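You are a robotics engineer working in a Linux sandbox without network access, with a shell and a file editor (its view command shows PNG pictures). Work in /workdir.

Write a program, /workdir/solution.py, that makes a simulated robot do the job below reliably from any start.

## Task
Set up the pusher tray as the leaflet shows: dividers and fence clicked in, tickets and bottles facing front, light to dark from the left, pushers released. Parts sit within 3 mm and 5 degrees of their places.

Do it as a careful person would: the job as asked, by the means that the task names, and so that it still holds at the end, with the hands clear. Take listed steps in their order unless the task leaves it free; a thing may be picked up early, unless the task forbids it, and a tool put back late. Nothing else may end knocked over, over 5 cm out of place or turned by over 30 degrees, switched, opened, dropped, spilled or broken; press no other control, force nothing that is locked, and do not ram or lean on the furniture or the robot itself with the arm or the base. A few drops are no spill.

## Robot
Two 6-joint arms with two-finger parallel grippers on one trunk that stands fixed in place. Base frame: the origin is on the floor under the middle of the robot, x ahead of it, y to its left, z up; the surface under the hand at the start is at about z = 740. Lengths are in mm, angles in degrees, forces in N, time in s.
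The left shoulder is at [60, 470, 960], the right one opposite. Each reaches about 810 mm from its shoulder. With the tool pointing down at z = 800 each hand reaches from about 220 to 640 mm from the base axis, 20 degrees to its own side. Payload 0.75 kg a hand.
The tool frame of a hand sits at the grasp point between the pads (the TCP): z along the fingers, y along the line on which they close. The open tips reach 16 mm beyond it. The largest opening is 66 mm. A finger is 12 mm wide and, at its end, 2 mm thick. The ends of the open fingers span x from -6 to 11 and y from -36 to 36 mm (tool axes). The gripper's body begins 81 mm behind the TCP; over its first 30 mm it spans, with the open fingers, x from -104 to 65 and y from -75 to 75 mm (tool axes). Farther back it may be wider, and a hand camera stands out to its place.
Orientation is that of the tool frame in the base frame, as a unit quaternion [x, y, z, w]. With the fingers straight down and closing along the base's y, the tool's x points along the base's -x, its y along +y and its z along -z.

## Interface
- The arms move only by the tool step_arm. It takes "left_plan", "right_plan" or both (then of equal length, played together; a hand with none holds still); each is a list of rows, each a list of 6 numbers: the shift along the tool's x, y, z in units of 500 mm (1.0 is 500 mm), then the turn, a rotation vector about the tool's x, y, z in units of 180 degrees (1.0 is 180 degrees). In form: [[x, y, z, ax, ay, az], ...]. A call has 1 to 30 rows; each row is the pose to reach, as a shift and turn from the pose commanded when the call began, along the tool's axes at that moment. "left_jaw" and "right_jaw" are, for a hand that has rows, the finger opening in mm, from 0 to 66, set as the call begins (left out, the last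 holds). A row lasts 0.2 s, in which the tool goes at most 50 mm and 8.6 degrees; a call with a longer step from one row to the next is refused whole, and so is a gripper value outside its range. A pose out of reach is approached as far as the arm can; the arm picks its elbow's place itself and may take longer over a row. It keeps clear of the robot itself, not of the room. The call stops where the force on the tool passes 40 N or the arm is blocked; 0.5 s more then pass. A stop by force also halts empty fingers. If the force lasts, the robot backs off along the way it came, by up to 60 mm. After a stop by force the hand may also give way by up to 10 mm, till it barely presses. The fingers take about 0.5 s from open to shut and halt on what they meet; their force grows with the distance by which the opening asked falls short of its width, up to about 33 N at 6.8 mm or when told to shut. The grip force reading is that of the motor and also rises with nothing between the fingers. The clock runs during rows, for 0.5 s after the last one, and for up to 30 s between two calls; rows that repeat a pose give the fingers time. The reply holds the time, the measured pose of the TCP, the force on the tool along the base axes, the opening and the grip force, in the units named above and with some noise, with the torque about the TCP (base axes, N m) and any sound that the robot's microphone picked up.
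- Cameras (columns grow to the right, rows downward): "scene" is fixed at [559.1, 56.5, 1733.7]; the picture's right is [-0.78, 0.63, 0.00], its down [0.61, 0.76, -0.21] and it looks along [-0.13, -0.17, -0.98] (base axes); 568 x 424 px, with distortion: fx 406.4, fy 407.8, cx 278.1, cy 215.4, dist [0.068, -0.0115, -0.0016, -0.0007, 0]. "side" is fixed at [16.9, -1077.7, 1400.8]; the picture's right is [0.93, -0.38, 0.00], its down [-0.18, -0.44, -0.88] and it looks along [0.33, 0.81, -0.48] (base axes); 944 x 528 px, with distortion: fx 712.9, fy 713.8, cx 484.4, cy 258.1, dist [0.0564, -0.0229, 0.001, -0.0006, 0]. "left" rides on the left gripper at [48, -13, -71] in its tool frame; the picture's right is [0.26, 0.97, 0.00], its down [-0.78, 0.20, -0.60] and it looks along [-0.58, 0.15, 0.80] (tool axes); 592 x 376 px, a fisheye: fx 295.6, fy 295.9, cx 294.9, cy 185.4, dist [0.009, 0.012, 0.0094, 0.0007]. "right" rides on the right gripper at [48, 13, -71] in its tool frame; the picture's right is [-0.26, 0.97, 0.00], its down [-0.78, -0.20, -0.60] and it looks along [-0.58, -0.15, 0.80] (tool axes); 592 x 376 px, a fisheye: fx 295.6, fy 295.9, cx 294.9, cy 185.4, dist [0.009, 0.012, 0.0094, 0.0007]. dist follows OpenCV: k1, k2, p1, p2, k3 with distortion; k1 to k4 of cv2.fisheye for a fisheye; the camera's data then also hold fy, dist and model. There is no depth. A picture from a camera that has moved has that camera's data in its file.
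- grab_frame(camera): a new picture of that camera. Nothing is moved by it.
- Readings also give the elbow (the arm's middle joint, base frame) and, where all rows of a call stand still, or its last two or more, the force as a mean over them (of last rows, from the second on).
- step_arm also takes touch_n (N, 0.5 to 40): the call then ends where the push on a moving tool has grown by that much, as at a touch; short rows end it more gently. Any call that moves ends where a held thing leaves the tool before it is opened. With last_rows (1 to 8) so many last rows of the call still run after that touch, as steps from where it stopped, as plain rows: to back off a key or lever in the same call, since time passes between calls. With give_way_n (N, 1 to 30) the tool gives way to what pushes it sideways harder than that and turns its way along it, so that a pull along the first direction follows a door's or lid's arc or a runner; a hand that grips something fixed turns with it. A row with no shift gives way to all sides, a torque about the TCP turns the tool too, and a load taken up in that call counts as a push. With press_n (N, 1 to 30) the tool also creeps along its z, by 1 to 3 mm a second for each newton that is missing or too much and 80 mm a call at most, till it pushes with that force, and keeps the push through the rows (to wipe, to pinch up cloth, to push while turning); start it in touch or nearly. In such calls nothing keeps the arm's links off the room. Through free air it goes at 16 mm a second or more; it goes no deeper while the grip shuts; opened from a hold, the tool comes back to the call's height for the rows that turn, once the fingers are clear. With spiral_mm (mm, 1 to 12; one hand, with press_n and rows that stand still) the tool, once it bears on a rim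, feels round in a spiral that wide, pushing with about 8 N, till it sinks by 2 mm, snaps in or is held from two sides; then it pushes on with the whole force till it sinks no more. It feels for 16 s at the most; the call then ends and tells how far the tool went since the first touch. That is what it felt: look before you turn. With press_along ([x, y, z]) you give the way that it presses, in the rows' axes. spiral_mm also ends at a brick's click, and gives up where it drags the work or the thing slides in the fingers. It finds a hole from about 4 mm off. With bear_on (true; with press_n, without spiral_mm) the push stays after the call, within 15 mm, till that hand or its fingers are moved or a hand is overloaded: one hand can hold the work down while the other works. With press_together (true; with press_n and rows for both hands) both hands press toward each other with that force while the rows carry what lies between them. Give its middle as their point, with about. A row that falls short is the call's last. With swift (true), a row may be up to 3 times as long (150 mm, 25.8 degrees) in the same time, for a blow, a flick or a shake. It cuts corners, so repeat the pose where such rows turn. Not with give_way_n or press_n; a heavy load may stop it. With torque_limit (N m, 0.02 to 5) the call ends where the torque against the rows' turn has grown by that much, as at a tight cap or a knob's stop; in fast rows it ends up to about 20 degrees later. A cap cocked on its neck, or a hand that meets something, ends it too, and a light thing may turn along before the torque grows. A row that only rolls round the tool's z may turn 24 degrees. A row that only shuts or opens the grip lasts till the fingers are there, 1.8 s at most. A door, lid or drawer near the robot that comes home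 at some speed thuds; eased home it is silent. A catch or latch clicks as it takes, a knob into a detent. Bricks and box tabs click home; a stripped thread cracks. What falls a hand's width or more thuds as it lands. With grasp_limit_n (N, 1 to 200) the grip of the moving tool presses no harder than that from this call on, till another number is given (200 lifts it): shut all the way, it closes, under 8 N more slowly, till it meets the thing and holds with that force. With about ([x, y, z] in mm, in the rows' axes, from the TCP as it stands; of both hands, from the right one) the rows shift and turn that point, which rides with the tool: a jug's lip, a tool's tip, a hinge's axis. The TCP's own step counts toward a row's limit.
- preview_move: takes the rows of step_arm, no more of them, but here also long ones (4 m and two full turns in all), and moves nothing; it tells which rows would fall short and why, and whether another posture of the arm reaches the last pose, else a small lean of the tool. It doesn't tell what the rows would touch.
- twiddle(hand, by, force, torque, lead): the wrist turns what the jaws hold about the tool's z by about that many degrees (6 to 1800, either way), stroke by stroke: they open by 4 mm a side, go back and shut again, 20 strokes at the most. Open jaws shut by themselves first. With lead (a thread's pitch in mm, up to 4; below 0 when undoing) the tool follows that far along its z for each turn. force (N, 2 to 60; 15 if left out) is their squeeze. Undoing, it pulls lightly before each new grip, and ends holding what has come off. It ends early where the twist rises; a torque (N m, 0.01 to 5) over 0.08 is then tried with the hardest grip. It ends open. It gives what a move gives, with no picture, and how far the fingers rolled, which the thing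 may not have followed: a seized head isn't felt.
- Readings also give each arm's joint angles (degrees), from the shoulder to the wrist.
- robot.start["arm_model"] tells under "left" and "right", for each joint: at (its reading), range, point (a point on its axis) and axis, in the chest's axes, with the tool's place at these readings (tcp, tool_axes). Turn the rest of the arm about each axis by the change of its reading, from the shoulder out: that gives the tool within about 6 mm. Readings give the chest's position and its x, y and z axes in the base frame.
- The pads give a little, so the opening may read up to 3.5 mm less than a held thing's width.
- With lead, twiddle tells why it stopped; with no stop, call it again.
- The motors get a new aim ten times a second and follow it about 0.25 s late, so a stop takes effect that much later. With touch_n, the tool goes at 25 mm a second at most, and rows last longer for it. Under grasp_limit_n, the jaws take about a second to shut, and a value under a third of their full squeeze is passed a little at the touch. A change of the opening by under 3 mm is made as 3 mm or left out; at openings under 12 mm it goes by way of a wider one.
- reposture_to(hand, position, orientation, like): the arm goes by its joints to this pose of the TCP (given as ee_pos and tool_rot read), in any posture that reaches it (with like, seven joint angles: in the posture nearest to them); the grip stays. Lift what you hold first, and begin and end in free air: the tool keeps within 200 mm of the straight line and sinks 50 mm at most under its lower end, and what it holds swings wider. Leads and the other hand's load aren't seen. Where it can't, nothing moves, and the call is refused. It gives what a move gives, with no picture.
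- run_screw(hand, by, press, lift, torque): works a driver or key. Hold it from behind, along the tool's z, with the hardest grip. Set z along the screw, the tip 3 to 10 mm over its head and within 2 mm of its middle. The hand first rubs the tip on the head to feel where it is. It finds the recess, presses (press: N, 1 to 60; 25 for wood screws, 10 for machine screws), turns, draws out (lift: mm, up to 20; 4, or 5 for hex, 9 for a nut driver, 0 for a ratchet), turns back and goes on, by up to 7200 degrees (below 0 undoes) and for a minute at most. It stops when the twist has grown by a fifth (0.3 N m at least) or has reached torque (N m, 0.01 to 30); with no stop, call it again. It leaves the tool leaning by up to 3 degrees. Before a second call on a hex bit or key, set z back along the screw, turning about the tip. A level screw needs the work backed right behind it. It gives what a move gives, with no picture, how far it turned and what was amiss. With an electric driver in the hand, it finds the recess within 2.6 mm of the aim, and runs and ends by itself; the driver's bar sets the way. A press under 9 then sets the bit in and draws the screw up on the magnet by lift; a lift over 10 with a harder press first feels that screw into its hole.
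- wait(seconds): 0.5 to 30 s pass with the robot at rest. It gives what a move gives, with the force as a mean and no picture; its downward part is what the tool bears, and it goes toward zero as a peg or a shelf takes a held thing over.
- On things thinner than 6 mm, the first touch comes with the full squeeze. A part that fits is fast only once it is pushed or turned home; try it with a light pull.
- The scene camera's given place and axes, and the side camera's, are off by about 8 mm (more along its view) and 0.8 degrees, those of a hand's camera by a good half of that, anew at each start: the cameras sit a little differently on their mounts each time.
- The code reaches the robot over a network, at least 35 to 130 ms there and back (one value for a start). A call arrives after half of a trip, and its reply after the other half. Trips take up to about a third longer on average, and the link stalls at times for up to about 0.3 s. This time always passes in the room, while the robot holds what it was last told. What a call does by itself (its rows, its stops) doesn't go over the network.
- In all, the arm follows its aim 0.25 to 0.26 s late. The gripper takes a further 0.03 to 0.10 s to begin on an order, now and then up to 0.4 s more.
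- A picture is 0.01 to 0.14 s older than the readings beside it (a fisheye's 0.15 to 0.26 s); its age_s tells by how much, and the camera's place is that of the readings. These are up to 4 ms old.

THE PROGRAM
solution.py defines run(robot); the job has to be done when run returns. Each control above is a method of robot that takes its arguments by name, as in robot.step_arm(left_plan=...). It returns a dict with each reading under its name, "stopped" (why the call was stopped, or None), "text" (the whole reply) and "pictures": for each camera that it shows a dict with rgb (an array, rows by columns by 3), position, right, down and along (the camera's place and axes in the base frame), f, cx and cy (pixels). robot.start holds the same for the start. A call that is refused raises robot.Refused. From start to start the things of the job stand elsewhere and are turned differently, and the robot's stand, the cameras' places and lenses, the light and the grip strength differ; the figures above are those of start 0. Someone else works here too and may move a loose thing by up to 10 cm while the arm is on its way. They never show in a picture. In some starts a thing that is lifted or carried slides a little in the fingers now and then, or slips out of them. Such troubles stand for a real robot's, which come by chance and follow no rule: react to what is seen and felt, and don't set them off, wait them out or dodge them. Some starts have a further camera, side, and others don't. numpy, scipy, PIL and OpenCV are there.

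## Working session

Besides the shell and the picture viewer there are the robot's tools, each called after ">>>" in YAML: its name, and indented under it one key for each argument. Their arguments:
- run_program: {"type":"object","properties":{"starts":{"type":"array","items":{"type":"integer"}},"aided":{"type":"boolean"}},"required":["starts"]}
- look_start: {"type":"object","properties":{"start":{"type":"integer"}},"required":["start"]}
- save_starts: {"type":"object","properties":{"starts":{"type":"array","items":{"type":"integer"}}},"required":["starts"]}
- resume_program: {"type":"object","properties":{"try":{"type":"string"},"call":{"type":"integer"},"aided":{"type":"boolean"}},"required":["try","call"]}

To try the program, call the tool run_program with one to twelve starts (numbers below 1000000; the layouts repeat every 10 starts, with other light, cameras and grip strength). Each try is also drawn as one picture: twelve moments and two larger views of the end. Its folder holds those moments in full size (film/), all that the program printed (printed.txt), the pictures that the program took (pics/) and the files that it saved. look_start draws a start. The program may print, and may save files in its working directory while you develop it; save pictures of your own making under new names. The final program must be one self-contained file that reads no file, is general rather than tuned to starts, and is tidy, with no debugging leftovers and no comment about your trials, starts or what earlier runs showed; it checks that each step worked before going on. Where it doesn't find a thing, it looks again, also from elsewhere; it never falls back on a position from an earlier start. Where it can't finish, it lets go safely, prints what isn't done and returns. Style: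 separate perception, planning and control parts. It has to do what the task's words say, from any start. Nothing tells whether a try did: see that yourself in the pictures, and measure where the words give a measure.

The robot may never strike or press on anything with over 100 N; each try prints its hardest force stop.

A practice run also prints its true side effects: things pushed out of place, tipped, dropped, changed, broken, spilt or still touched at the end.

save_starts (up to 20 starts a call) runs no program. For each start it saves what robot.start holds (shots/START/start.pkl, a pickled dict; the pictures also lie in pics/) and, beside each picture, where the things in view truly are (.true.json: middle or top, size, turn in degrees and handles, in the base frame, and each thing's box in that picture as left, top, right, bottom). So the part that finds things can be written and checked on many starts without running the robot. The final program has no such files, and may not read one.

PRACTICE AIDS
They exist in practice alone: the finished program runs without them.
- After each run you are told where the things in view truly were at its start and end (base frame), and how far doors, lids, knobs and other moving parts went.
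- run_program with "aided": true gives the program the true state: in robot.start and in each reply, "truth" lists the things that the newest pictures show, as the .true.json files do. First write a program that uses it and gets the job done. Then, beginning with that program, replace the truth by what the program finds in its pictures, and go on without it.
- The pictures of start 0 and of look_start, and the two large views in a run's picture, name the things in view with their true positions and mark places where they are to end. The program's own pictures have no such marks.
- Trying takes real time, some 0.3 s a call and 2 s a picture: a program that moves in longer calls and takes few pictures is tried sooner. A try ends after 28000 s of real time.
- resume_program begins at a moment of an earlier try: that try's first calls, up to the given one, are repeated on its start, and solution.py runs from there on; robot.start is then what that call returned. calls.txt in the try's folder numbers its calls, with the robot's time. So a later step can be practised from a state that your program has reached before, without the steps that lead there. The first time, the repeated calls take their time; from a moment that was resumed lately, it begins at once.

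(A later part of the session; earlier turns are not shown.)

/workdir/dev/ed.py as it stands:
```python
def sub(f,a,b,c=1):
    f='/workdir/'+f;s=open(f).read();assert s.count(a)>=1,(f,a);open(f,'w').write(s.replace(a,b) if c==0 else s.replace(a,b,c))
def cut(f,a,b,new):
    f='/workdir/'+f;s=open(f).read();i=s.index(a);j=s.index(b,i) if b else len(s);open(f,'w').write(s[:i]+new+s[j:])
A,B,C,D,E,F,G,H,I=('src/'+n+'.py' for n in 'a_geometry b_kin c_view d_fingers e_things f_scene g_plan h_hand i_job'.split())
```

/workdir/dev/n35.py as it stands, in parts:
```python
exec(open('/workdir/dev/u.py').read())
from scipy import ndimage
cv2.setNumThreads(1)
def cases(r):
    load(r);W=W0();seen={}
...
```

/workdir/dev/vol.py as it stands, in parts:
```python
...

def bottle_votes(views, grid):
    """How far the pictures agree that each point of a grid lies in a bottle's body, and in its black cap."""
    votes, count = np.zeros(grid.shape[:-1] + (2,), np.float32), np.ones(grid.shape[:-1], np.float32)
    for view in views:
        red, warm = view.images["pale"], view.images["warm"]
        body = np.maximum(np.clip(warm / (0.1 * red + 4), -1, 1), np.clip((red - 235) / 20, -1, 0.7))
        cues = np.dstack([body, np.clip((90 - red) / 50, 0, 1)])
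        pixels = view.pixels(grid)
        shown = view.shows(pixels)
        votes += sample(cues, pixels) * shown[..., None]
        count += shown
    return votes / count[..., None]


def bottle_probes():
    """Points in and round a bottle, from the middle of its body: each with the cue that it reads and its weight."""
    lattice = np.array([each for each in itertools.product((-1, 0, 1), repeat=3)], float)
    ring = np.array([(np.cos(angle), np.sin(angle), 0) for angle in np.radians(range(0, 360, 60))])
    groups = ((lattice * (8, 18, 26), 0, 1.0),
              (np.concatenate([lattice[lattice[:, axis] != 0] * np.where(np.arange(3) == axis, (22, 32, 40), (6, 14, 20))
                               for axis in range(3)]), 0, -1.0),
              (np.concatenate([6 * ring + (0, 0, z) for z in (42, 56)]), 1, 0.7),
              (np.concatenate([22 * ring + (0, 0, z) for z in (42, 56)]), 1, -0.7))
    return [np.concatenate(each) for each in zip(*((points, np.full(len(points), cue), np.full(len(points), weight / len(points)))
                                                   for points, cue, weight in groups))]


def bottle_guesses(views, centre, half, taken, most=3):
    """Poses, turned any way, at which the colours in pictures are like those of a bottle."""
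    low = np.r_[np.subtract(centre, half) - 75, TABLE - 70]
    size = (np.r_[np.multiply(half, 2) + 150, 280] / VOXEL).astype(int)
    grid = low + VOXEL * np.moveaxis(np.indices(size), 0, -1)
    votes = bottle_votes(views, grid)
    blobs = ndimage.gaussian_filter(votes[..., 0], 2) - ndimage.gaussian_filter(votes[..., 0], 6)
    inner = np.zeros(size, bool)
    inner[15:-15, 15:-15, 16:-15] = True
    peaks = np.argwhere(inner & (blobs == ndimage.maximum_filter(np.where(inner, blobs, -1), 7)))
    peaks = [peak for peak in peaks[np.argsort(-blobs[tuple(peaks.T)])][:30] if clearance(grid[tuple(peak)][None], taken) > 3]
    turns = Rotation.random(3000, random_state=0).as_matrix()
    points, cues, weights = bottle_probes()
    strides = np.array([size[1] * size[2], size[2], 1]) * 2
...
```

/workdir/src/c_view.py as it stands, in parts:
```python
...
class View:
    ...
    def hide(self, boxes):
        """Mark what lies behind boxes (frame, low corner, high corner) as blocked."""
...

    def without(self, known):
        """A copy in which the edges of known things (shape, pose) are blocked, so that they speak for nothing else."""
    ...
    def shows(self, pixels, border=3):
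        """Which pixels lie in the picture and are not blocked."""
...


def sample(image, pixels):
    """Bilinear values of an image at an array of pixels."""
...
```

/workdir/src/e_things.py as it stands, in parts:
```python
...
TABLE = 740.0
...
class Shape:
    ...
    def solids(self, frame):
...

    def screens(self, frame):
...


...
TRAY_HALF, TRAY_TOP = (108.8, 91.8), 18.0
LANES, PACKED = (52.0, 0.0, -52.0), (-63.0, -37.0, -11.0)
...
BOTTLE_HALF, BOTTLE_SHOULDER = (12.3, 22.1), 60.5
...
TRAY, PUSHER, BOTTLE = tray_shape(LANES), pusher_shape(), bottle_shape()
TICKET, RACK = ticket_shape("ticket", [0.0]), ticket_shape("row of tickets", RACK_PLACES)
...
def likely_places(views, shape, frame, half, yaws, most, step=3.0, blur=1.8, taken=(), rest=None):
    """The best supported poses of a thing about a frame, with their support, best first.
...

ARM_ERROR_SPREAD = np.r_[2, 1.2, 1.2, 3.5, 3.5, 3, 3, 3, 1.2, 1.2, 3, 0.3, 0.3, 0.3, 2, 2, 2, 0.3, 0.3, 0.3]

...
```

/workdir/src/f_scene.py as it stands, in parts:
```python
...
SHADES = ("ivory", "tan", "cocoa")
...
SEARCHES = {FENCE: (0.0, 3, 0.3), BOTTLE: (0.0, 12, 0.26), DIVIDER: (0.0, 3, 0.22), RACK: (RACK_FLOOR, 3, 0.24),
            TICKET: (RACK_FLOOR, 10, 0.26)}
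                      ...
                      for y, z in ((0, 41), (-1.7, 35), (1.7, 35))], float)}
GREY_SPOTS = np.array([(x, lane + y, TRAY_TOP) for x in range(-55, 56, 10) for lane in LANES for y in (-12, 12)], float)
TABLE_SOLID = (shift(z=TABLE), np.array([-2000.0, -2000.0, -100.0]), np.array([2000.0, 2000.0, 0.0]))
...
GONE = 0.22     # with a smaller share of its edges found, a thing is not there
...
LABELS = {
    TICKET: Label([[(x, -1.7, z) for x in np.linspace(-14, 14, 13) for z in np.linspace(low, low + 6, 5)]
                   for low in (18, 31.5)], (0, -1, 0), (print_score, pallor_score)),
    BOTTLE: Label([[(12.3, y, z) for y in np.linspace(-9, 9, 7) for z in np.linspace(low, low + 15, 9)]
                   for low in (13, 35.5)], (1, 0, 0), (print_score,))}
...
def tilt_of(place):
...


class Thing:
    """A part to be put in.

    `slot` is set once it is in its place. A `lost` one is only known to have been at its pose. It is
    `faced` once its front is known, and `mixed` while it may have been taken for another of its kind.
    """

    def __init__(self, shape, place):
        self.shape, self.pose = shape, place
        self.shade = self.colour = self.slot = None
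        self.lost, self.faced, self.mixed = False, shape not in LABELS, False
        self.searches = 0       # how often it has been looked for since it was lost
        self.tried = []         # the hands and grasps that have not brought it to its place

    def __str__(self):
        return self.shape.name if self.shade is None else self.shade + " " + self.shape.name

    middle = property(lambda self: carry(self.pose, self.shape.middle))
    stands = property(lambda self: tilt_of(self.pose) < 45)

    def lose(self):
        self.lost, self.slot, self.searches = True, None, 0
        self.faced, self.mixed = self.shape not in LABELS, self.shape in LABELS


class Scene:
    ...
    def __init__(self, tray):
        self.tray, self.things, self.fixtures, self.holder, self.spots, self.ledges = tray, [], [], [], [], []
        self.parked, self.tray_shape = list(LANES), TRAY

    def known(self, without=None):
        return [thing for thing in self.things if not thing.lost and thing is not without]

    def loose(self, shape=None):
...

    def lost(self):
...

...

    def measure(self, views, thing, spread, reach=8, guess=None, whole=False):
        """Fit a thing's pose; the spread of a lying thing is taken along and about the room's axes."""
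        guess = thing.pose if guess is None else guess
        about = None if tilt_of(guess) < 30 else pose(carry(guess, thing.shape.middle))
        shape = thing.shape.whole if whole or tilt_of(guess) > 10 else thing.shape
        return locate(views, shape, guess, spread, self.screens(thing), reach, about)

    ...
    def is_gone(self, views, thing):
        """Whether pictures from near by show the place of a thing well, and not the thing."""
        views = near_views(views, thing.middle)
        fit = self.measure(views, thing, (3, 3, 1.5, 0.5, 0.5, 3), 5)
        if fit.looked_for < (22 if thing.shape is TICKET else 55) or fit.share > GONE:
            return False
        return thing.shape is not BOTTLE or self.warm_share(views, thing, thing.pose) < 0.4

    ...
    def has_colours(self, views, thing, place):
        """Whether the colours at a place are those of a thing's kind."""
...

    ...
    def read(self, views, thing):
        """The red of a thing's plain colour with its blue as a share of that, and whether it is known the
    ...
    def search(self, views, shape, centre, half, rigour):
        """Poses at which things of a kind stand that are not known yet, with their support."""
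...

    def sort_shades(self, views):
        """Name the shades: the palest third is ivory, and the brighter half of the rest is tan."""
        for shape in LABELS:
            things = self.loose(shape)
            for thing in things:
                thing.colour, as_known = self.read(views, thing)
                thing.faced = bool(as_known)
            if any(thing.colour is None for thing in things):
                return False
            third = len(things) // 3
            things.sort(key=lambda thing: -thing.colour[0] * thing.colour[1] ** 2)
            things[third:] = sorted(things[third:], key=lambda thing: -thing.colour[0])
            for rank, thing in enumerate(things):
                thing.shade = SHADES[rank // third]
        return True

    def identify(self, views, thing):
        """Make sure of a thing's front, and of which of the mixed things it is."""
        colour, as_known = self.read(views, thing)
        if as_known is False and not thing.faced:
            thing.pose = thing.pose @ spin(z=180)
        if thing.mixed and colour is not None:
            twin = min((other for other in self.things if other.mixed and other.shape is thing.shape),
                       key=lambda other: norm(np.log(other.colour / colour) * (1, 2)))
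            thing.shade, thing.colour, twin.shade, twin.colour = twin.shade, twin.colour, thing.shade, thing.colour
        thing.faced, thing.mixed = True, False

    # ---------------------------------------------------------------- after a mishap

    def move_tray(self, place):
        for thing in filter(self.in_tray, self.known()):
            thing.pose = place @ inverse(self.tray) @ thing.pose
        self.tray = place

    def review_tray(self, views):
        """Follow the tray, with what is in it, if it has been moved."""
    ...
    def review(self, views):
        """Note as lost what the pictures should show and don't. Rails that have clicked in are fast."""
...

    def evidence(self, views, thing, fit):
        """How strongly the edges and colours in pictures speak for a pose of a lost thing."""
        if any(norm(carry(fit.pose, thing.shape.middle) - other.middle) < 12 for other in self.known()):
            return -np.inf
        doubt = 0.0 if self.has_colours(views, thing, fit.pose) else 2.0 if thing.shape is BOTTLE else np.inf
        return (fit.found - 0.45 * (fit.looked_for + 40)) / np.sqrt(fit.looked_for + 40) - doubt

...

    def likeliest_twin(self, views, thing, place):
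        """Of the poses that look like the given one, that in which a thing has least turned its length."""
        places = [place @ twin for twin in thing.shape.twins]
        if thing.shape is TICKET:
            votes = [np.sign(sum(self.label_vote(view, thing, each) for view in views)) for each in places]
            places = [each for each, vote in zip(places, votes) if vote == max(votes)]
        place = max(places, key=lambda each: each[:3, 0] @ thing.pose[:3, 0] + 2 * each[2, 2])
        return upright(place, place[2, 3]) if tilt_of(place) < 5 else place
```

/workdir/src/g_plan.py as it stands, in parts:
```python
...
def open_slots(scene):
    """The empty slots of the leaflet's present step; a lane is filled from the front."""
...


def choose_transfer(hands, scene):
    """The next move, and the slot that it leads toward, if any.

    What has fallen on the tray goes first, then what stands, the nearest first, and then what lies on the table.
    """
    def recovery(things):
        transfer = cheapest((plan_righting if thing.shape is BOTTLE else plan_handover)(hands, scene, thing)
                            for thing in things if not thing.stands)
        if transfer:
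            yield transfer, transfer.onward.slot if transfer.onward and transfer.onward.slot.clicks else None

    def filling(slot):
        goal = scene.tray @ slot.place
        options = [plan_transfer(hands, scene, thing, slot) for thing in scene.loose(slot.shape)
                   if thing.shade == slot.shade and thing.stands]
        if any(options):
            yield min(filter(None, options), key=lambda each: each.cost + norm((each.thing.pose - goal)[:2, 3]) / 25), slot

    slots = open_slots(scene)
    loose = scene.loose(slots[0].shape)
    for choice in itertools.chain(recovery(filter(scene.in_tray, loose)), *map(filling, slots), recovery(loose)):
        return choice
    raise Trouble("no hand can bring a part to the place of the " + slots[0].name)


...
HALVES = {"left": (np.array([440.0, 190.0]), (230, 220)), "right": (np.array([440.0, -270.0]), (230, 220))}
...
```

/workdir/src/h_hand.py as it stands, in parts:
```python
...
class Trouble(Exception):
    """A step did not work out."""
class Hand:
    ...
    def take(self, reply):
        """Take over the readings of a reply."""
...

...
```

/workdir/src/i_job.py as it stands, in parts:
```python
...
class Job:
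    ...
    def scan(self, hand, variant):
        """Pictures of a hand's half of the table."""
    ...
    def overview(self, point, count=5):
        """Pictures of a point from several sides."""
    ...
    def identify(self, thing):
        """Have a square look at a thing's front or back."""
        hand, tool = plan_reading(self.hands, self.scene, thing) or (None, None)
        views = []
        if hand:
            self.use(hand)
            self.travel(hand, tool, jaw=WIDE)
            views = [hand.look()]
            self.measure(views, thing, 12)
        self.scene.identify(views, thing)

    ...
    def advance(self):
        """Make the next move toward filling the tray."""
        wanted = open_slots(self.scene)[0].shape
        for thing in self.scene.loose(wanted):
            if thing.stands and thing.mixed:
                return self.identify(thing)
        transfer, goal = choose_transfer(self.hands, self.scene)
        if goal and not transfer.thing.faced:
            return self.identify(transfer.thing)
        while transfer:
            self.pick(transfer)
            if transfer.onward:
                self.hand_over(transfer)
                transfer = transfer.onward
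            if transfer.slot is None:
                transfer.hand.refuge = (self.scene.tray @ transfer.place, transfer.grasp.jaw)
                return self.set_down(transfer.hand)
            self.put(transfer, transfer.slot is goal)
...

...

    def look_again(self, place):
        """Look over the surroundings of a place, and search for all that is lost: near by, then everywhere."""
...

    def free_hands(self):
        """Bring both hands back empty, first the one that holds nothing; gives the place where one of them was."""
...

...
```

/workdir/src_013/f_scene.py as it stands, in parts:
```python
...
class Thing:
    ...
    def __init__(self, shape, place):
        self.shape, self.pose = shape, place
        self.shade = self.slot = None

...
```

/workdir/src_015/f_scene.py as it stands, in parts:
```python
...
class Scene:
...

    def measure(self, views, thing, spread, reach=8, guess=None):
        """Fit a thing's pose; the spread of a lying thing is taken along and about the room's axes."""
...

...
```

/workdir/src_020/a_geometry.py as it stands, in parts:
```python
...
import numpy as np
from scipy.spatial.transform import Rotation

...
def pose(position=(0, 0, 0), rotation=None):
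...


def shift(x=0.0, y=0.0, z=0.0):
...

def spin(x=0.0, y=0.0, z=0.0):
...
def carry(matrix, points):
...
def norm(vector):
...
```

```bash
cd /workdir && PYTHONPATH=dev python3 - <<'X'
from ed import *
sub(A,"from scipy.spatial.transform import Rotation","from scipy import ndimage\nfrom scipy.optimize import linear_sum_assignment\nfrom scipy.spatial.transform import Rotation")
sub(E,"ARM_ERROR_SPREAD = np.r_",'''def bottle_votes(views, grid):
    """How far the pictures agree that each point of a grid lies in a bottle's body, and in its black cap."""
    votes, count = np.zeros(grid.shape[:-1] + (2,), np.float32), np.ones(grid.shape[:-1], np.float32)
    for view in views:
        red, warm, pixels = view.images["pale"], view.images["warm"], view.pixels(grid)
        body = np.maximum(np.clip(warm / (0.1 * red + 4), -1, 1), np.clip((red - 235) / 20, -1, 0.7))
        shown = view.shows(pixels)
        votes += sample(np.dstack([body, np.clip((90 - red) / 50, 0, 1)]), pixels) * shown[..., None]
        count += shown
    return votes / count[..., None]


def bottle_probes():
    """Points in and round a bottle, from the middle of its body, with the vote that each reads and its weight."""
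    lattice = np.array(list(itertools.product((-1, 0, 1), repeat=3)))
    shell = [lattice[axis @ lattice.T != 0] * np.where(axis, (22, 32, 40), (6, 14, 20)) for axis in np.eye(3)]
    rings = np.array([(np.cos(angle), np.sin(angle), z) for angle in np.radians(range(0, 360, 60)) for z in (42, 56)])
    groups = ((lattice * (8, 18, 26), 0, 1.0), (np.concatenate(shell), 0, -1.0),
              (rings * (6, 6, 1), 1, 0.7), (rings * (22, 22, 1), 1, -0.7))
    return map(np.array, zip(*((point, vote, weight / len(points)) for points, vote, weight in groups for point in points)))


def bottle_guesses(views, centre, half, step=5.0):
    """Poses, turned any way, at which the colours in pictures are those of a bottle."""
    border, back = 15, shift(z=-BOTTLE_SHOULDER / 2)
    size = (np.r_[np.multiply(half, 2), 130] / step).astype(int) + 2 * border
    grid = np.r_[np.subtract(centre, half), TABLE + 10] + step * (np.moveaxis(np.indices(size), 0, -1) - border)
    votes = bottle_votes(views, grid)
    blobs = ndimage.gaussian_filter(votes[..., 0], 2) - ndimage.gaussian_filter(votes[..., 0], 6)
    blobs = blobs[(slice(border, -border),) * 3]
    peaks = np.argwhere(blobs == ndimage.maximum_filter(blobs, 7))
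    angles = list(itertools.product(range(0, 360, 15), range(0, 125, 15), range(0, 180, 15)))
    turns = Rotation.from_euler("ZYZ", angles, degrees=True).as_matrix()
    points, which, weights = bottle_probes()
    strides = np.array(votes.strides[:3]) // votes.itemsize
    offsets = np.round(points @ turns.transpose(0, 2, 1) / step).astype(int) @ strides + which
    lowest, guesses = (carry(back, BOTTLE.skin) @ turns[:, 2].T).min(axis=0), []
    for peak in peaks[np.argsort(-blobs[tuple(peaks.T)])[:5]]:
        cells = peak + border + np.array(list(itertools.product(range(-2, 3), repeat=3)))
        scores = np.array([votes.take(cell @ strides + offsets) @ weights - (grid[tuple(cell)][2] + lowest < TABLE - 8)
                           for cell in cells])
        for _ in range(4):
            i, k = np.unravel_index(scores.argmax(), scores.shape)
            guesses.append((scores[i, k], pose(grid[tuple(cells[i])], turns[k]) @ back))
            alike = (turns[:, :, 2] @ turns[k, :, 2] > 0.87) & (np.abs(turns[:, :, 0] @ turns[k, :, 0]) > 0.87)
            scores[:, alike] = -1
    best = max(score for score, _ in guesses)
    return [place for score, place in guesses if score > max(0.65 * best, 0.3)]


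ARM_ERROR_SPREAD = np.r_''')
sub(F,"GREY_SPOTS = ","CAP_SPOTS = np.array([(x, y, z) for x, y in ((8.5, 0), (0, 8.5), (-8.5, 0), (0, -8.5)) for z in (70, 78, 86)])\nGREY_SPOTS = ")
sub(F,"    stands = property(lambda self: tilt_of(self.pose) < 45)","    stands = property(lambda self: tilt_of(self.pose) < (20 if self.shape is BOTTLE else 45))")
sub(F,"self.shade = self.colour = self.slot = None","self.shade = self.slot = None")
sub(F,"        self.parked, self.tray_shape = list(LANES), TRAY\n","        self.parked, self.tray_shape = list(LANES), TRAY\n        self.palette = {}       # the colour of each kind and shade\n")
cut(F,"    def sort_shades(self, views):","    # ---------------------------------------------------------------- after a mishap",'''    def sort_shades(self, views):
        """Name the shades: the palest third is ivory, and the brighter half of the rest is tan."""
        for shape in LABELS:
            things, colours = self.loose(shape), {}
            for thing in things:
                colours[thing], as_known = self.read(views, thing)
                thing.faced = bool(as_known)
                if colours[thing] is None:
                    return False
            third = len(things) // 3
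            things.sort(key=lambda thing: -colours[thing][0] * colours[thing][1] ** 2)
            things[third:] = sorted(things[third:], key=lambda thing: -colours[thing][0])
            for rank, shade in enumerate(SHADES):
                group = things[rank * third:(rank + 1) * third]
                self.palette[shape, shade] = np.median([colours[thing] for thing in group], axis=0)
                for thing in group:
                    thing.shade = shade
        return True

    def face(self, views, thing):
        """Make sure which side of a thing is its front."""
        if self.read(views, thing)[1] is False:
            thing.pose = thing.pose @ spin(z=180)
        thing.faced = True

''')
cut(F,"    def evidence(self","    def likeliest_twin",'''    def sort_anew(self, views, shape):
        """Share out the shades of the loose things of a kind by their colours, as they may have changed places."""
        things = self.loose(shape)
        shades, costs = [thing.shade for thing in things], np.zeros((len(things),) * 2)
        for row, thing in zip(costs, things):
            colour = self.read(views, thing)[0]
            row += [(0.02 if thing.mixed else 0.15) * (shade != thing.shade) for shade in shades]
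            if colour is not None:
                row += [norm(np.log(self.palette[shape, shade] / colour) * (1, 2)) for shade in shades]
        for thing, index in zip(things, linear_sum_assignment(costs)[1]):
            thing.shade, thing.mixed = shades[index], False

    def guesses(self, views, shape, centre, half):
        """Poses at which a thing may stand or lie on the table, the rack or the tray."""
        areas, places = [(shift(*centre, TABLE), half)], []
        if shape is BOTTLE:
            others = [copy.copy(view) for view in views]
            for view in others:
                view.hide([box for thing in self.known() if thing.shape in LABELS for box in thing.shape.screens(thing.pose)])
            places += bottle_guesses(others, centre, half)
        else:
            raised = self.ledges + [(self.tray @ shift(z=floor), TRAY_HALF) for floor in (TRAY_TOP, 50.0)]
            areas += [area for area in raised if norm(area[0][:2, 3] - centre) < 140 + norm(half)]
        for (frame, size), rest in itertools.product(areas, shape.rests):
            standing = rest is shape.rests[0] and shape is not TICKET
            yaws = np.arange(-180, 0 if standing else 180, SEARCHES[shape][1])
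            places += [place for place, support in
                       likely_places(views, shape if standing else shape.whole, frame, size, yaws, 2, 4.0, 2.2,
                                     self.solids()[1:] if shape is not TICKET else (), rest) if support > 0.1]
        return places

    def evidence(self, views, thing, place):
        """How strongly the edges and colours in pictures speak for a pose of a lost thing."""
        fits = [self.measure([view], thing, (1.2, 1.2, 1.2, 0.3, 0.3, 0.3), 5, place) for view in views]
        found, looked_for = sum(fit.found for fit in fits), sum(fit.looked_for for fit in fits) + 40
        doubt = 0.0 if self.has_colours(views, thing, place) else 2.0 if thing.shape is BOTTLE else np.inf
        if thing.shape is BOTTLE:
            bright = np.concatenate([self.colours(view, thing, place, CAP_SPOTS) for view in views]).max(axis=1) > 115
            doubt += 5 * max((bright.sum() + 1) / (len(bright) + 2) - 0.3, 0)
        return (found - 0.45 * looked_for) / np.sqrt(looked_for) - doubt

    def find_again(self, views, thing, centre, half, enough):
        """Look for a lost thing. It counts as found with enough evidence; else gives its likeliest place, if any."""
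        views = [view.without([(self.tray_shape, self.tray)]) for view in views]
        fits = [self.measure(views, thing, (5, 5, 4, 8, 8, 8), 12, place)
                for place in self.guesses(views, thing.shape, centre, half)]
        fits = [fit for fit in sorted(fits, key=lambda fit: 0.4 * fit.looked_for - fit.found)
                if all(norm(carry(fit.pose, thing.shape.middle) - other.middle) > 15 for other in self.known())]
        evidence, place = max(((self.evidence(views, thing, fit.pose), fit.pose) for fit in fits[:6]),
                              key=lambda each: each[0], default=(-np.inf, None))
        if evidence > enough:
            place = self.likeliest_twin(views, thing, place)
            sunk = max(TABLE - carry(place, thing.shape.skin)[:, 2].min(), 0)
            thing.pose, thing.lost = shift(z=sunk) @ place, False
        elif evidence > -4:
            return carry(place, thing.shape.middle)

''')
sub(F,"guess=None, whole=False):","guess=None):")
sub(F,"if whole or tilt_of(guess) > 10","if tilt_of(guess) > 10")
sub(F,'''        if fit.looked_for < (22 if thing.shape is TICKET else 55) or fit.share > GONE:
            return False
''','''        if thing.shape is BOTTLE and thing.slot is None and thing.stands and fit.looked_for > 150 and fit.share < 0.36:
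            return True
        if fit.looked_for < (22 if thing.shape is TICKET else 55) or fit.share > GONE:
            return False
''')
sub(I,"        self.scene.identify(views, thing)","        self.scene.face(views, thing)")
sub(I,'''        wanted = open_slots(self.scene)[0].shape
        for thing in self.scene.loose(wanted):
            if thing.stands and thing.mixed:
                return self.identify(thing)
''','')
cut(I,"    def look_again(self, place):","    def free_hands(self):",'''    def search(self, views, centre, half):
        """Search pictures for what is lost, and look closer where there may be something; gives all the pictures."""
        scene, taken = self.scene, list(views)
        scene.review(views)
        for thing in scene.lost():
            place = scene.find_again(views, thing, centre, half, 3.0)
            if place is not None:
                closer = self.overview(place)
                scene.find_again(closer, thing, place[:2], (50, 50), max(1.0 - 0.5 * thing.searches, -2.0))
                thing.searches += 1
                taken += closer
        return taken

    def look_again(self, place):
        """Look over the surroundings of a place; if parts have gone astray, look over the table and sort them anew."""
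        scene = self.scene
        views = self.search(self.overview(np.r_[place[:2], TABLE + 20]), place[:2], (140, 140))
        for hand in sorted(self.hands, key=lambda each: norm(HALVES[each.side][0] - place[:2])):
            centre, half = HALVES[hand.side]
            if scene.lost() or any(thing.mixed and (np.abs(thing.middle[:2] - centre) < half).all() for thing in scene.things):
                views += self.search(self.scan(hand, self.troubles), centre, half)
        for thing in scene.lost():
            if thing.lost and norm(thing.middle[:2] - place[:2]) > 60:
                views += self.search(self.overview(np.r_[thing.middle[:2], TABLE + 20]), thing.middle[:2], (140, 140))
        if scene.lost():
            views += self.search(self.overview(carry(scene.tray, (0, 0, 40))), scene.tray[:2, 3], (140, 140))
        if scene.lost():
            raise Trouble("the %s cannot be found" % scene.lost()[0])
        for shape in {thing.shape for thing in scene.things if thing.mixed}:
            scene.sort_anew(views, shape)

''')
sub(G,'''    raise Trouble("no hand can bring''','''    for thing in loose:
        if not thing.stands:
            thing.lose()
    raise Trouble("no hand can bring''')
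X
grep -n "mixed\|\.colour\b" src/*.py | cut -c1-150
```

```text
src/f_scene.py:96:    `faced` once its front is known, and `mixed` while it may have been taken for another of its kind.
src/f_scene.py:102:        self.lost, self.faced, self.mixed = False, shape not in LABELS, False
src/f_scene.py:114:        self.faced, self.mixed = self.shape not in LABELS, self.shape in LABELS
src/f_scene.py:330:            row += [(0.02 if thing.mixed else 0.15) * (shade != thing.shade) for shade in shades]
src/f_scene.py:334:            thing.shade, thing.mixed = shades[index], False
src/i_job.py:404:            if scene.lost() or any(thing.mixed and (np.abs(thing.middle[:2] - centre) < half).all() for thing in scene.things):
src/i_job.py:413:        for shape in {thing.shape for thing in scene.things if thing.mixed}:
```

```bash
cd /workdir && ls && wc -l src/*.py && cat build.py && ls dev | tr '\n' ' '
```

```text
build.py
dev
mont.py
pics
runs
shots
solution.py
src
src_013
src_015
src_018
src_020
start0
v
   111 src/a_geometry.py
    82 src/b_kin.py
   343 src/c_view.py
    46 src/d_fingers.py
   277 src/e_things.py
   388 src/f_scene.py
   486 src/g_plan.py
   188 src/h_hand.py
   478 src/i_job.py
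  2399 total
"""build.py -> final; build.py dev [run tag] [extra.py]"""
import sys,glob,pickle,base64
src=''.join(open(f).read() for f in sorted(glob.glob('/workdir/src/*.py')))
a=sys.argv[1:]
if a:
    src+=open('/workdir/dev/job.py').read()
    if a[-1].endswith('.py'): src+='\n'+open(a.pop()).read()
    if len(a)>1:
        notes=pickle.load(open(f'/workdir/runs/{a[1]}/log.pkl','rb'))[2]
        n,_,k=[x for x in notes if x[1]=='check '+a[2]][-1]
        src+=f'\nRESUME=({n},{base64.b64encode(k["state"])!r})\n';print('resume at',n)
compile(src,'s','exec');open('/workdir/solution.py','w').write(src)
a1.py a10.py a11.py a12.py a13.py a14.py a2.py a3.py a4.py a5.py a6.py a7.py a8.py a9.py b1.py b2.py b3.py b4.py b5.py b6.py b7.py b8.py b9.py base.py c1.py c2.py c3.py cam.py common.py drops.py drops2.py drops3.py e1.py e2.py e3.py ed.py f1.py f2.py f3.py f4.py f5.py f6.py f7.py f8.py finger.pkl g1.py g2.py g3.py g4.py h1.pkl h1.py h2.py h3.py h4.py h5.py h6.py job.py k1.py k2.py l1.py l2.py l3.py m1.py n1.py n10.py n11.py n12.py n13.py n14.py n15.py n16.py n17.py n18.py n19.py n2.py n20.py n21.py n22.py n23.py n24.py n25.py n26.py n27.py n28.py n29.py n3.py n30.py n31.py n32.py n33.py n34.py n35.py n36.py n37.py n4.py n5.py n6.py n7.py n8.py n9.py p1.py rec.py s.py t.py trayfits.pkl u.py vol.py x1.py x2.py x3.py x6.py x7.py 
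```

```bash
cd /workdir && cat src/f_scene.py
```

```text
# ======================================================================================
# Perception: what is known of the table
# ======================================================================================

SHADES = ("ivory", "tan", "cocoa")
COUNTS = {FENCE: 1, BOTTLE: 9, DIVIDER: 4, RACK: 1}
# For a search: the height of a kind over the table, the step between its yaws, and the least support.
SEARCHES = {FENCE: (0.0, 3, 0.3), BOTTLE: (0.0, 12, 0.26), DIVIDER: (0.0, 3, 0.22), RACK: (RACK_FLOOR, 3, 0.24),
            TICKET: (RACK_FLOOR, 10, 0.26)}
# Points of plain colour, each with the normal of its face.
COLOUR_SPOTS = {
    BOTTLE: np.array([[(x, y, BOTTLE_SHOULDER), UP] for x in (-6, 0, 6) for y in (-17, 17)] +
                     [[(side * x, side * y, z), (side * (x > 6), side * (x < 6), 0)] for side in (1, -1)
                      for x, y in ((12.3, 18), (12.3, -18), (-4, 22.1), (4, 22.1)) for z in (10, 23, 36, 50)], float),
    TICKET: np.array([[(x, y, z), (0, y / 1.7, 1)] for x in (-12, -4, 4, 12)
                      for y, z in ((0, 41), (-1.7, 35), (1.7, 35))], float)}
CAP_SPOTS = np.array([(x, y, z) for x, y in ((8.5, 0), (0, 8.5), (-8.5, 0), (0, -8.5)) for z in (70, 78, 86)])
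GREY_SPOTS = np.array([(x, lane + y, TRAY_TOP) for x in range(-55, 56, 10) for lane in LANES for y in (-12, 12)], float)
TABLE_SOLID = (shift(z=TABLE), np.array([-2000.0, -2000.0, -100.0]), np.array([2000.0, 2000.0, 0.0]))
DECK_SOLID = (np.eye(4), np.array([-400.0, -700.0, 700.0]), np.array([175.0, 700.0, 845.0]))    # the arms stand on it
GONE = 0.22     # with a smaller share of its edges found, a thing is not there


class Label:
    """A white label, which a ticket has on its front and a bottle on its back.

    `spots` holds points on the label and plain points over it, `normal` is that of their face,
    and each of the `scores` gives from the colours of both a number that is about 1 for a label and -1 for none.
    """

    def __init__(self, spots, normal, scores):
        self.spots, self.normal, self.scores = np.array(spots, float), np.array(normal, float), scores

    def squareness(self, place, eye):
        return unit(carry(inverse(place), eye) - self.spots.mean(axis=(0, 1))) @ self.normal


def warmth(colours):
    red, _, blue = colours.T
    return (red - blue) / (red + blue + 10)


def unrest(colours):
    return colours.std(axis=0).mean() / (colours.mean() + 10) + 0.02


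def print_score(label, plain):
    return np.log(unrest(label) / unrest(plain) / 2.4) / 0.4


def pallor_score(label, plain):
    return (warmth(plain).mean() - warmth(label).mean()) / 0.06 - 1


# A ticket's label has print on it and is paler than the rest. A bottle's front has print all over,
# and its back only the label's bars.
LABELS = {
    TICKET: Label([[(x, -1.7, z) for x in np.linspace(-14, 14, 13) for z in np.linspace(low, low + 6, 5)]
                   for low in (18, 31.5)], (0, -1, 0), (print_score, pallor_score)),
    BOTTLE: Label([[(12.3, y, z) for y in np.linspace(-9, 9, 7) for z in np.linspace(low, low + 15, 9)]
                   for low in (13, 35.5)], (1, 0, 0), (print_score,))}


def colour_balance(sightings):
    """The gains that make the tray a standard grey in a camera's pictures, each given with the tray's pose."""
    return 75 / np.median(np.concatenate([view.colours(view.pixels(GREY_SPOTS, tray)) / view.balance
                                          for view, tray in sightings]), axis=0)


def upright(place, height):
    return flat_pose(place[0, 3], place[1, 3], height, yaw_of(place))


def near_views(views, point):
    return [view for view in views if norm(view.pose[:3, 3] - point) < 340]


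def rim_redness(views, place):
    """How red the pictures are along the top of a rail, were it the fence."""
    rim = carry(place, [(x, 0, FENCE.high[2] - 2) for x in range(-70, 71, 10)])
    values = [sample(cv2.dilate(view.images["red"], np.ones((5, 5))), view.pixels(rim))[view.shows(view.pixels(rim))]
              for view in views]
    return np.median(np.concatenate(values + [[0]]))


def tilt_of(place):
    return np.degrees(np.arccos(np.clip(place[2, 2], -1, 1)))


class Thing:
    """A part to be put in.

    `slot` is set once it is in its place. A `lost` one is only known to have been at its pose. It is
    `faced` once its front is known, and `mixed` while it may have been taken for another of its kind.
    """

    def __init__(self, shape, place):
        self.shape, self.pose = shape, place
        self.shade = self.slot = None
        self.lost, self.faced, self.mixed = False, shape not in LABELS, False
        self.searches = 0       # how often it has been looked for since it was lost
        self.tried = []         # the hands and grasps that have not brought it to its place

    def __str__(self):
        return self.shape.name if self.shade is None else self.shade + " " + self.shape.name

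    middle = property(lambda self: carry(self.pose, self.shape.middle))
    stands = property(lambda self: tilt_of(self.pose) < (20 if self.shape is BOTTLE else 45))

    def lose(self):
        self.lost, self.slot, self.searches = True, None, 0
        self.faced, self.mixed = self.shape not in LABELS, self.shape in LABELS


class Scene:
    """The tray and the parts, as last seen.

    `fixtures` are the boxes of the easel and the tickets' rack, and `holder` those of a hand that holds
    a part out to the other. `spots` are places where parts have stood, and `ledges` are the frames and
    half sizes of raised areas on which a part can come to lie.
    """

    def __init__(self, tray):
        self.tray, self.things, self.fixtures, self.holder, self.spots, self.ledges = tray, [], [], [], [], []
        self.parked, self.tray_shape = list(LANES), TRAY
        self.palette = {}       # the colour of each kind and shade

    def known(self, without=None):
        return [thing for thing in self.things if not thing.lost and thing is not without]

    def loose(self, shape=None):
        return [thing for thing in self.known() if thing.slot is None and shape in (None, thing.shape)]

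    def lost(self):
        return [thing for thing in self.things if thing.lost]

    def solids(self, without=None):
        """All boxes that a hand or its load must not meet, but for those of a thing or of a lane's pusher."""
        tray = tray_shape([lane for lane in self.parked if lane != without]) if without in LANES else self.tray_shape
        return [TABLE_SOLID, DECK_SOLID] + tray.solids(self.tray) + self.fixtures + self.holder + [
            box for thing in self.known(without) for box in thing.shape.solids(thing.pose)]

    def screens(self, without):
        """All boxes that can hide a thing. The tray's base doesn't hide the feet of rails in its grooves."""
        tray = self.tray_shape.screens(self.tray)[:None if without.shape in LABELS else -1]
        return [DECK_SOLID] + tray + self.fixtures + self.holder + [
            box for thing in self.known(without) for box in thing.shape.screens(thing.pose)]

    def in_tray(self, thing):
        return (np.abs(carry(inverse(self.tray), thing.middle)[:2]) < TRAY_HALF).all()

    def note_release(self, lane):
        """A lane's pusher is free, and has packed its bottles against the fence."""
        self.parked.remove(lane)
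        self.tray_shape = tray_shape(self.parked)
        places = [(thing, inverse(self.tray) @ thing.pose) for thing in self.known() if thing.shape is BOTTLE]
        row = sorted((each for each in places if abs(each[1][1, 3] - lane) < 20), key=lambda each: each[1][0, 3])
        for (thing, _), x in zip(row, PACKED):
            thing.pose = self.tray @ shift(x, lane, TRAY_TOP)

    # ---------------------------------------------------------------- measuring

    def measure(self, views, thing, spread, reach=8, guess=None):
        """Fit a thing's pose; the spread of a lying thing is taken along and about the room's axes."""
        guess = thing.pose if guess is None else guess
        about = None if tilt_of(guess) < 30 else pose(carry(guess, thing.shape.middle))
        shape = thing.shape.whole if tilt_of(guess) > 10 else thing.shape
        return locate(views, shape, guess, spread, self.screens(thing), reach, about)

    def measure_tray(self, views, without=None, guess=None, spread=(1.8, 1.8, 1.2, 0.4, 0.4, 0.5)):
        boxes = [box for thing in self.known(without) for box in thing.shape.screens(thing.pose)]
        return locate(views, self.tray_shape, self.tray if guess is None else guess, spread, boxes)

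    def is_gone(self, views, thing):
        """Whether pictures from near by show the place of a thing well, and not the thing."""
        views = near_views(views, thing.middle)
        fit = self.measure(views, thing, (3, 3, 1.5, 0.5, 0.5, 3), 5)
        if thing.shape is BOTTLE and thing.slot is None and thing.stands and fit.looked_for > 150 and fit.share < 0.36:
            return True
        if fit.looked_for < (22 if thing.shape is TICKET else 55) or fit.share > GONE:
            return False
        return thing.shape is not BOTTLE or self.warm_share(views, thing, thing.pose) < 0.4

    def pusher_share(self, views, lane):
        """How well the pictures show a lane's pusher drawn back."""
        boxes = [box for thing in self.known() for box in thing.shape.screens(thing.pose)]
        place = self.measure_tray(views).pose @ shift(PUSHER_PARKED, lane, TRAY_TOP)
        return locate(views, PUSHER, place, (1.5, 0.7, 0.7, 0.2, 0.2, 0.2), boxes, 3).share

    def colours(self, view, thing, place, spots):
        """The colours at those spots of a thing that a picture shows."""
        hidden = hidden_by(self.screens(thing) + thing.shape.screens(place), view.pose[:3, 3], carry(place, spots))
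        return view.colours(view.pixels(spots[~hidden], place))

    def plain_colours(self, view, thing, place):
        """The colours that a picture shows of a thing's plain faces that are lit from above."""
        spots, normals = COLOUR_SPOTS[thing.shape].transpose(1, 0, 2)
        return self.colours(view, thing, place, spots[normals @ place[2, :3] > 0.6])

    def warm_share(self, views, thing, place):
        """The share of a thing's plain faces that have the warm colour of one of the shades; glare tells nothing."""
        values = np.concatenate([warmth(self.plain_colours(view, thing, place)) for view in views])
        return ((values > 0.035).sum() + 0.6) / (np.count_nonzero(values) + 1)

    def has_colours(self, views, thing, place):
        """Whether the colours at a place are those of a thing's kind."""
        if thing.shape in (DIVIDER, FENCE):
            return (rim_redness(views, place) > 40) == (thing.shape is FENCE)
        return thing.shape is not BOTTLE or self.warm_share(views, thing, place) > 0.7

    def label_vote(self, view, thing, place):
        """More than zero if a picture shows a label where a pose has it, and less if it shows none there."""
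        label = LABELS[thing.shape]
        squareness = label.squareness(place, view.pose[:3, 3])
        colours = [self.colours(view, thing, place, spots) for spots in label.spots]
        if squareness < 0.35 or min(map(len, colours)) < 0.64 * label.spots.shape[1]:
            return 0.0
        return squareness ** 2 * np.clip(max(score(*colours) for score in label.scores), -1, 1)

    def read(self, views, thing):
        """The red of a thing's plain colour with its blue as a share of that, and whether it is known the
        right way round; None for what the pictures don't tell."""
        values, vote = [], 0.0
        for view in views:
            fit = self.measure([view], thing, (2, 2, 1, 0.3, 0.3, 1), 3)
            if fit.share > 0.3:
                values += list(self.plain_colours(view, thing, fit.pose))
                vote += self.label_vote(view, thing, fit.pose) - self.label_vote(view, thing, fit.pose @ spin(z=180))
        colour = np.median([(red, blue / (red + 1)) for red, _, blue in values], axis=0) if values else None
        return colour, bool(vote > 0) if vote else None

    # ---------------------------------------------------------------- taking stock

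    def search(self, views, shape, centre, half, rigour):
        """Poses at which things of a kind stand that are not known yet, with their support."""
        height, step, least = SEARCHES[shape]
        places = likely_places(views, shape, shift(*centre, TABLE + height), half, np.arange(-180, 0, step),
                               COUNTS[shape] + 3, taken=self.solids()[1:])
        found = []
        for place, support in places:
            if support > least * rigour:
                place = upright(locate(views, shape, place, (5, 5, 1, 0.5, 0.5, 4), reach=5).pose, TABLE + height)
                if not self.has_colours(views, Thing(shape, place), place):
                    support *= 0.65 * (shape is BOTTLE)
                found += [(place, support)] * int(support > least * rigour)
        return found

    def take_stock(self, sweeps, rigour):
        """Find all parts in sets of pictures, each with the middle and half size of what it shows; tells what lacks."""
        views = [view for each, _, _ in sweeps for view in each]
        board, support = likely_places(views, BOARD, shift(620, -50, TABLE), (150, 220), np.arange(-16, 17, 2), 1,
                                       5.0, 3.0, rest=BOARD_LEAN)[0]
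        self.things, self.fixtures, lacking = [], BOARD.solids(board) if support > 0.25 else [], []
        for shape, count in COUNTS.items():
            found = [each for views, centre, half in sweeps for each in self.search(views, shape, centre, half, rigour)]
            kept = []
            for place, _ in sorted(found, key=lambda each: -each[1]):
                if len(kept) < count and all(norm((place - other)[:2, 3]) > 20 for other in kept):
                    kept.append(place)
            lacking += [shape.name] * (count - len(kept))
            if shape is RACK:
                self.fixtures += [(place, *RACK_BOX) for place in kept]
                self.ledges = [(place @ shift(z=RACK_BOX[1][2]), RACK_BOX[1][:2] + 10) for place in kept]
                shape, kept = TICKET, [place @ shift(x) for place in kept for x in RACK_PLACES]
            self.things += [Thing(shape, place @ spin(z=180 * (shape is BOTTLE and place[0, 0] < 0))) for place in kept]
        for thing in self.things:
            spread = (3, 3, 1, 0.5, 0.5, 8 if thing.shape is BOTTLE else 1.5)
            thing.pose = upright(self.measure(views, thing, spread, 5).pose, thing.pose[2, 3])
        self.spots = [thing.pose[:2, 3] for thing in self.things]
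        return lacking

    def sort_shades(self, views):
        """Name the shades: the palest third is ivory, and the brighter half of the rest is tan."""
        for shape in LABELS:
            things, colours = self.loose(shape), {}
            for thing in things:
                colours[thing], as_known = self.read(views, thing)
                thing.faced = bool(as_known)
                if colours[thing] is None:
                    return False
            third = len(things) // 3
            things.sort(key=lambda thing: -colours[thing][0] * colours[thing][1] ** 2)
            things[third:] = sorted(things[third:], key=lambda thing: -colours[thing][0])
            for rank, shade in enumerate(SHADES):
                group = things[rank * third:(rank + 1) * third]
                self.palette[shape, shade] = np.median([colours[thing] for thing in group], axis=0)
                for thing in group:
                    thing.shade = shade
        return True

    def face(self, views, thing):
        """Make sure which side of a thing is its front."""
        if self.read(views, thing)[1] is False:
            thing.pose = thing.pose @ spin(z=180)
        thing.faced = True

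    # ---------------------------------------------------------------- after a mishap

    def move_tray(self, place):
        for thing in filter(self.in_tray, self.known()):
            thing.pose = place @ inverse(self.tray) @ thing.pose
        self.tray = place

    def review_tray(self, views):
        """Follow the tray, with what is in it, if it has been moved."""
        views = near_views(views, self.tray[:3, 3])
        fit = self.measure_tray(views)
        if fit.looked_for > 250 and fit.share < 0.45:
            guess = likely_places(views, self.tray_shape, self.tray, (130, 130), np.arange(-45, 46, 3), 1, 4.0, 3.0)
            other = locate(views, self.tray_shape, guess[0][0], (6, 6, 1, 0.3, 0.3, 3), reach=12)
            fit = other if other.share > fit.share + 0.1 else fit
        if fit.share > 0.4 and np.abs(as_six(inverse(self.tray) @ upright(fit.pose, TABLE))).max() > 3.5:
            self.move_tray(upright(fit.pose, TABLE))

    def review(self, views):
        """Note as lost what the pictures should show and don't. Rails that have clicked in are fast."""
        self.review_tray(views)
        for thing in self.known():
            if (thing.slot is None or thing.shape in LABELS) and self.is_gone(views, thing):
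                thing.lose()

    def sort_anew(self, views, shape):
        """Share out the shades of the loose things of a kind by their colours, as they may have changed places."""
        things = self.loose(shape)
        shades, costs = [thing.shade for thing in things], np.zeros((len(things),) * 2)
        for row, thing in zip(costs, things):
            colour = self.read(views, thing)[0]
            row += [(0.02 if thing.mixed else 0.15) * (shade != thing.shade) for shade in shades]
            if colour is not None:
                row += [norm(np.log(self.palette[shape, shade] / colour) * (1, 2)) for shade in shades]
        for thing, index in zip(things, linear_sum_assignment(costs)[1]):
            thing.shade, thing.mixed = shades[index], False

    def guesses(self, views, shape, centre, half):
        """Poses at which a thing may stand or lie on the table, the rack or the tray."""
        areas, places = [(shift(*centre, TABLE), half)], []
        if shape is BOTTLE:
            others = [copy.copy(view) for view in views]
            for view in others:
                view.hide([box for thing in self.known() if thing.shape in LABELS for box in thing.shape.screens(thing.pose)])
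            places += bottle_guesses(others, centre, half)
        else:
            raised = self.ledges + [(self.tray @ shift(z=floor), TRAY_HALF) for floor in (TRAY_TOP, 50.0)]
            areas += [area for area in raised if norm(area[0][:2, 3] - centre) < 140 + norm(half)]
        for (frame, size), rest in itertools.product(areas, shape.rests):
            standing = rest is shape.rests[0] and shape is not TICKET
            yaws = np.arange(-180, 0 if standing else 180, SEARCHES[shape][1])
            places += [place for place, support in
                       likely_places(views, shape if standing else shape.whole, frame, size, yaws, 2, 4.0, 2.2,
                                     self.solids()[1:] if shape is not TICKET else (), rest) if support > 0.1]
        return places

    def evidence(self, views, thing, place):
        """How strongly the edges and colours in pictures speak for a pose of a lost thing."""
        fits = [self.measure([view], thing, (1.2, 1.2, 1.2, 0.3, 0.3, 0.3), 5, place) for view in views]
        found, looked_for = sum(fit.found for fit in fits), sum(fit.looked_for for fit in fits) + 40
        doubt = 0.0 if self.has_colours(views, thing, place) else 2.0 if thing.shape is BOTTLE else np.inf
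        if thing.shape is BOTTLE:
            bright = np.concatenate([self.colours(view, thing, place, CAP_SPOTS) for view in views]).max(axis=1) > 115
            doubt += 5 * max((bright.sum() + 1) / (len(bright) + 2) - 0.3, 0)
        return (found - 0.45 * looked_for) / np.sqrt(looked_for) - doubt

    def find_again(self, views, thing, centre, half, enough):
        """Look for a lost thing. It counts as found with enough evidence; else gives its likeliest place, if any."""
        views = [view.without([(self.tray_shape, self.tray)]) for view in views]
        fits = [self.measure(views, thing, (5, 5, 4, 8, 8, 8), 12, place)
                for place in self.guesses(views, thing.shape, centre, half)]
        fits = [fit for fit in sorted(fits, key=lambda fit: 0.4 * fit.looked_for - fit.found)
                if all(norm(carry(fit.pose, thing.shape.middle) - other.middle) > 15 for other in self.known())]
        evidence, place = max(((self.evidence(views, thing, fit.pose), fit.pose) for fit in fits[:6]),
                              key=lambda each: each[0], default=(-np.inf, None))
        if evidence > enough:
            place = self.likeliest_twin(views, thing, place)
            sunk = max(TABLE - carry(place, thing.shape.skin)[:, 2].min(), 0)
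            thing.pose, thing.lost = shift(z=sunk) @ place, False
        elif evidence > -4:
            return carry(place, thing.shape.middle)

    def likeliest_twin(self, views, thing, place):
        """Of the poses that look like the given one, that in which a thing has least turned its length."""
        places = [place @ twin for twin in thing.shape.twins]
        if thing.shape is TICKET:
            votes = [np.sign(sum(self.label_vote(view, thing, each) for view in views)) for each in places]
            places = [each for each, vote in zip(places, votes) if vote == max(votes)]
        place = max(places, key=lambda each: each[:3, 0] @ thing.pose[:3, 0] + 2 * each[2, 2])
        return upright(place, place[2, 3]) if tilt_of(place) < 5 else place
```

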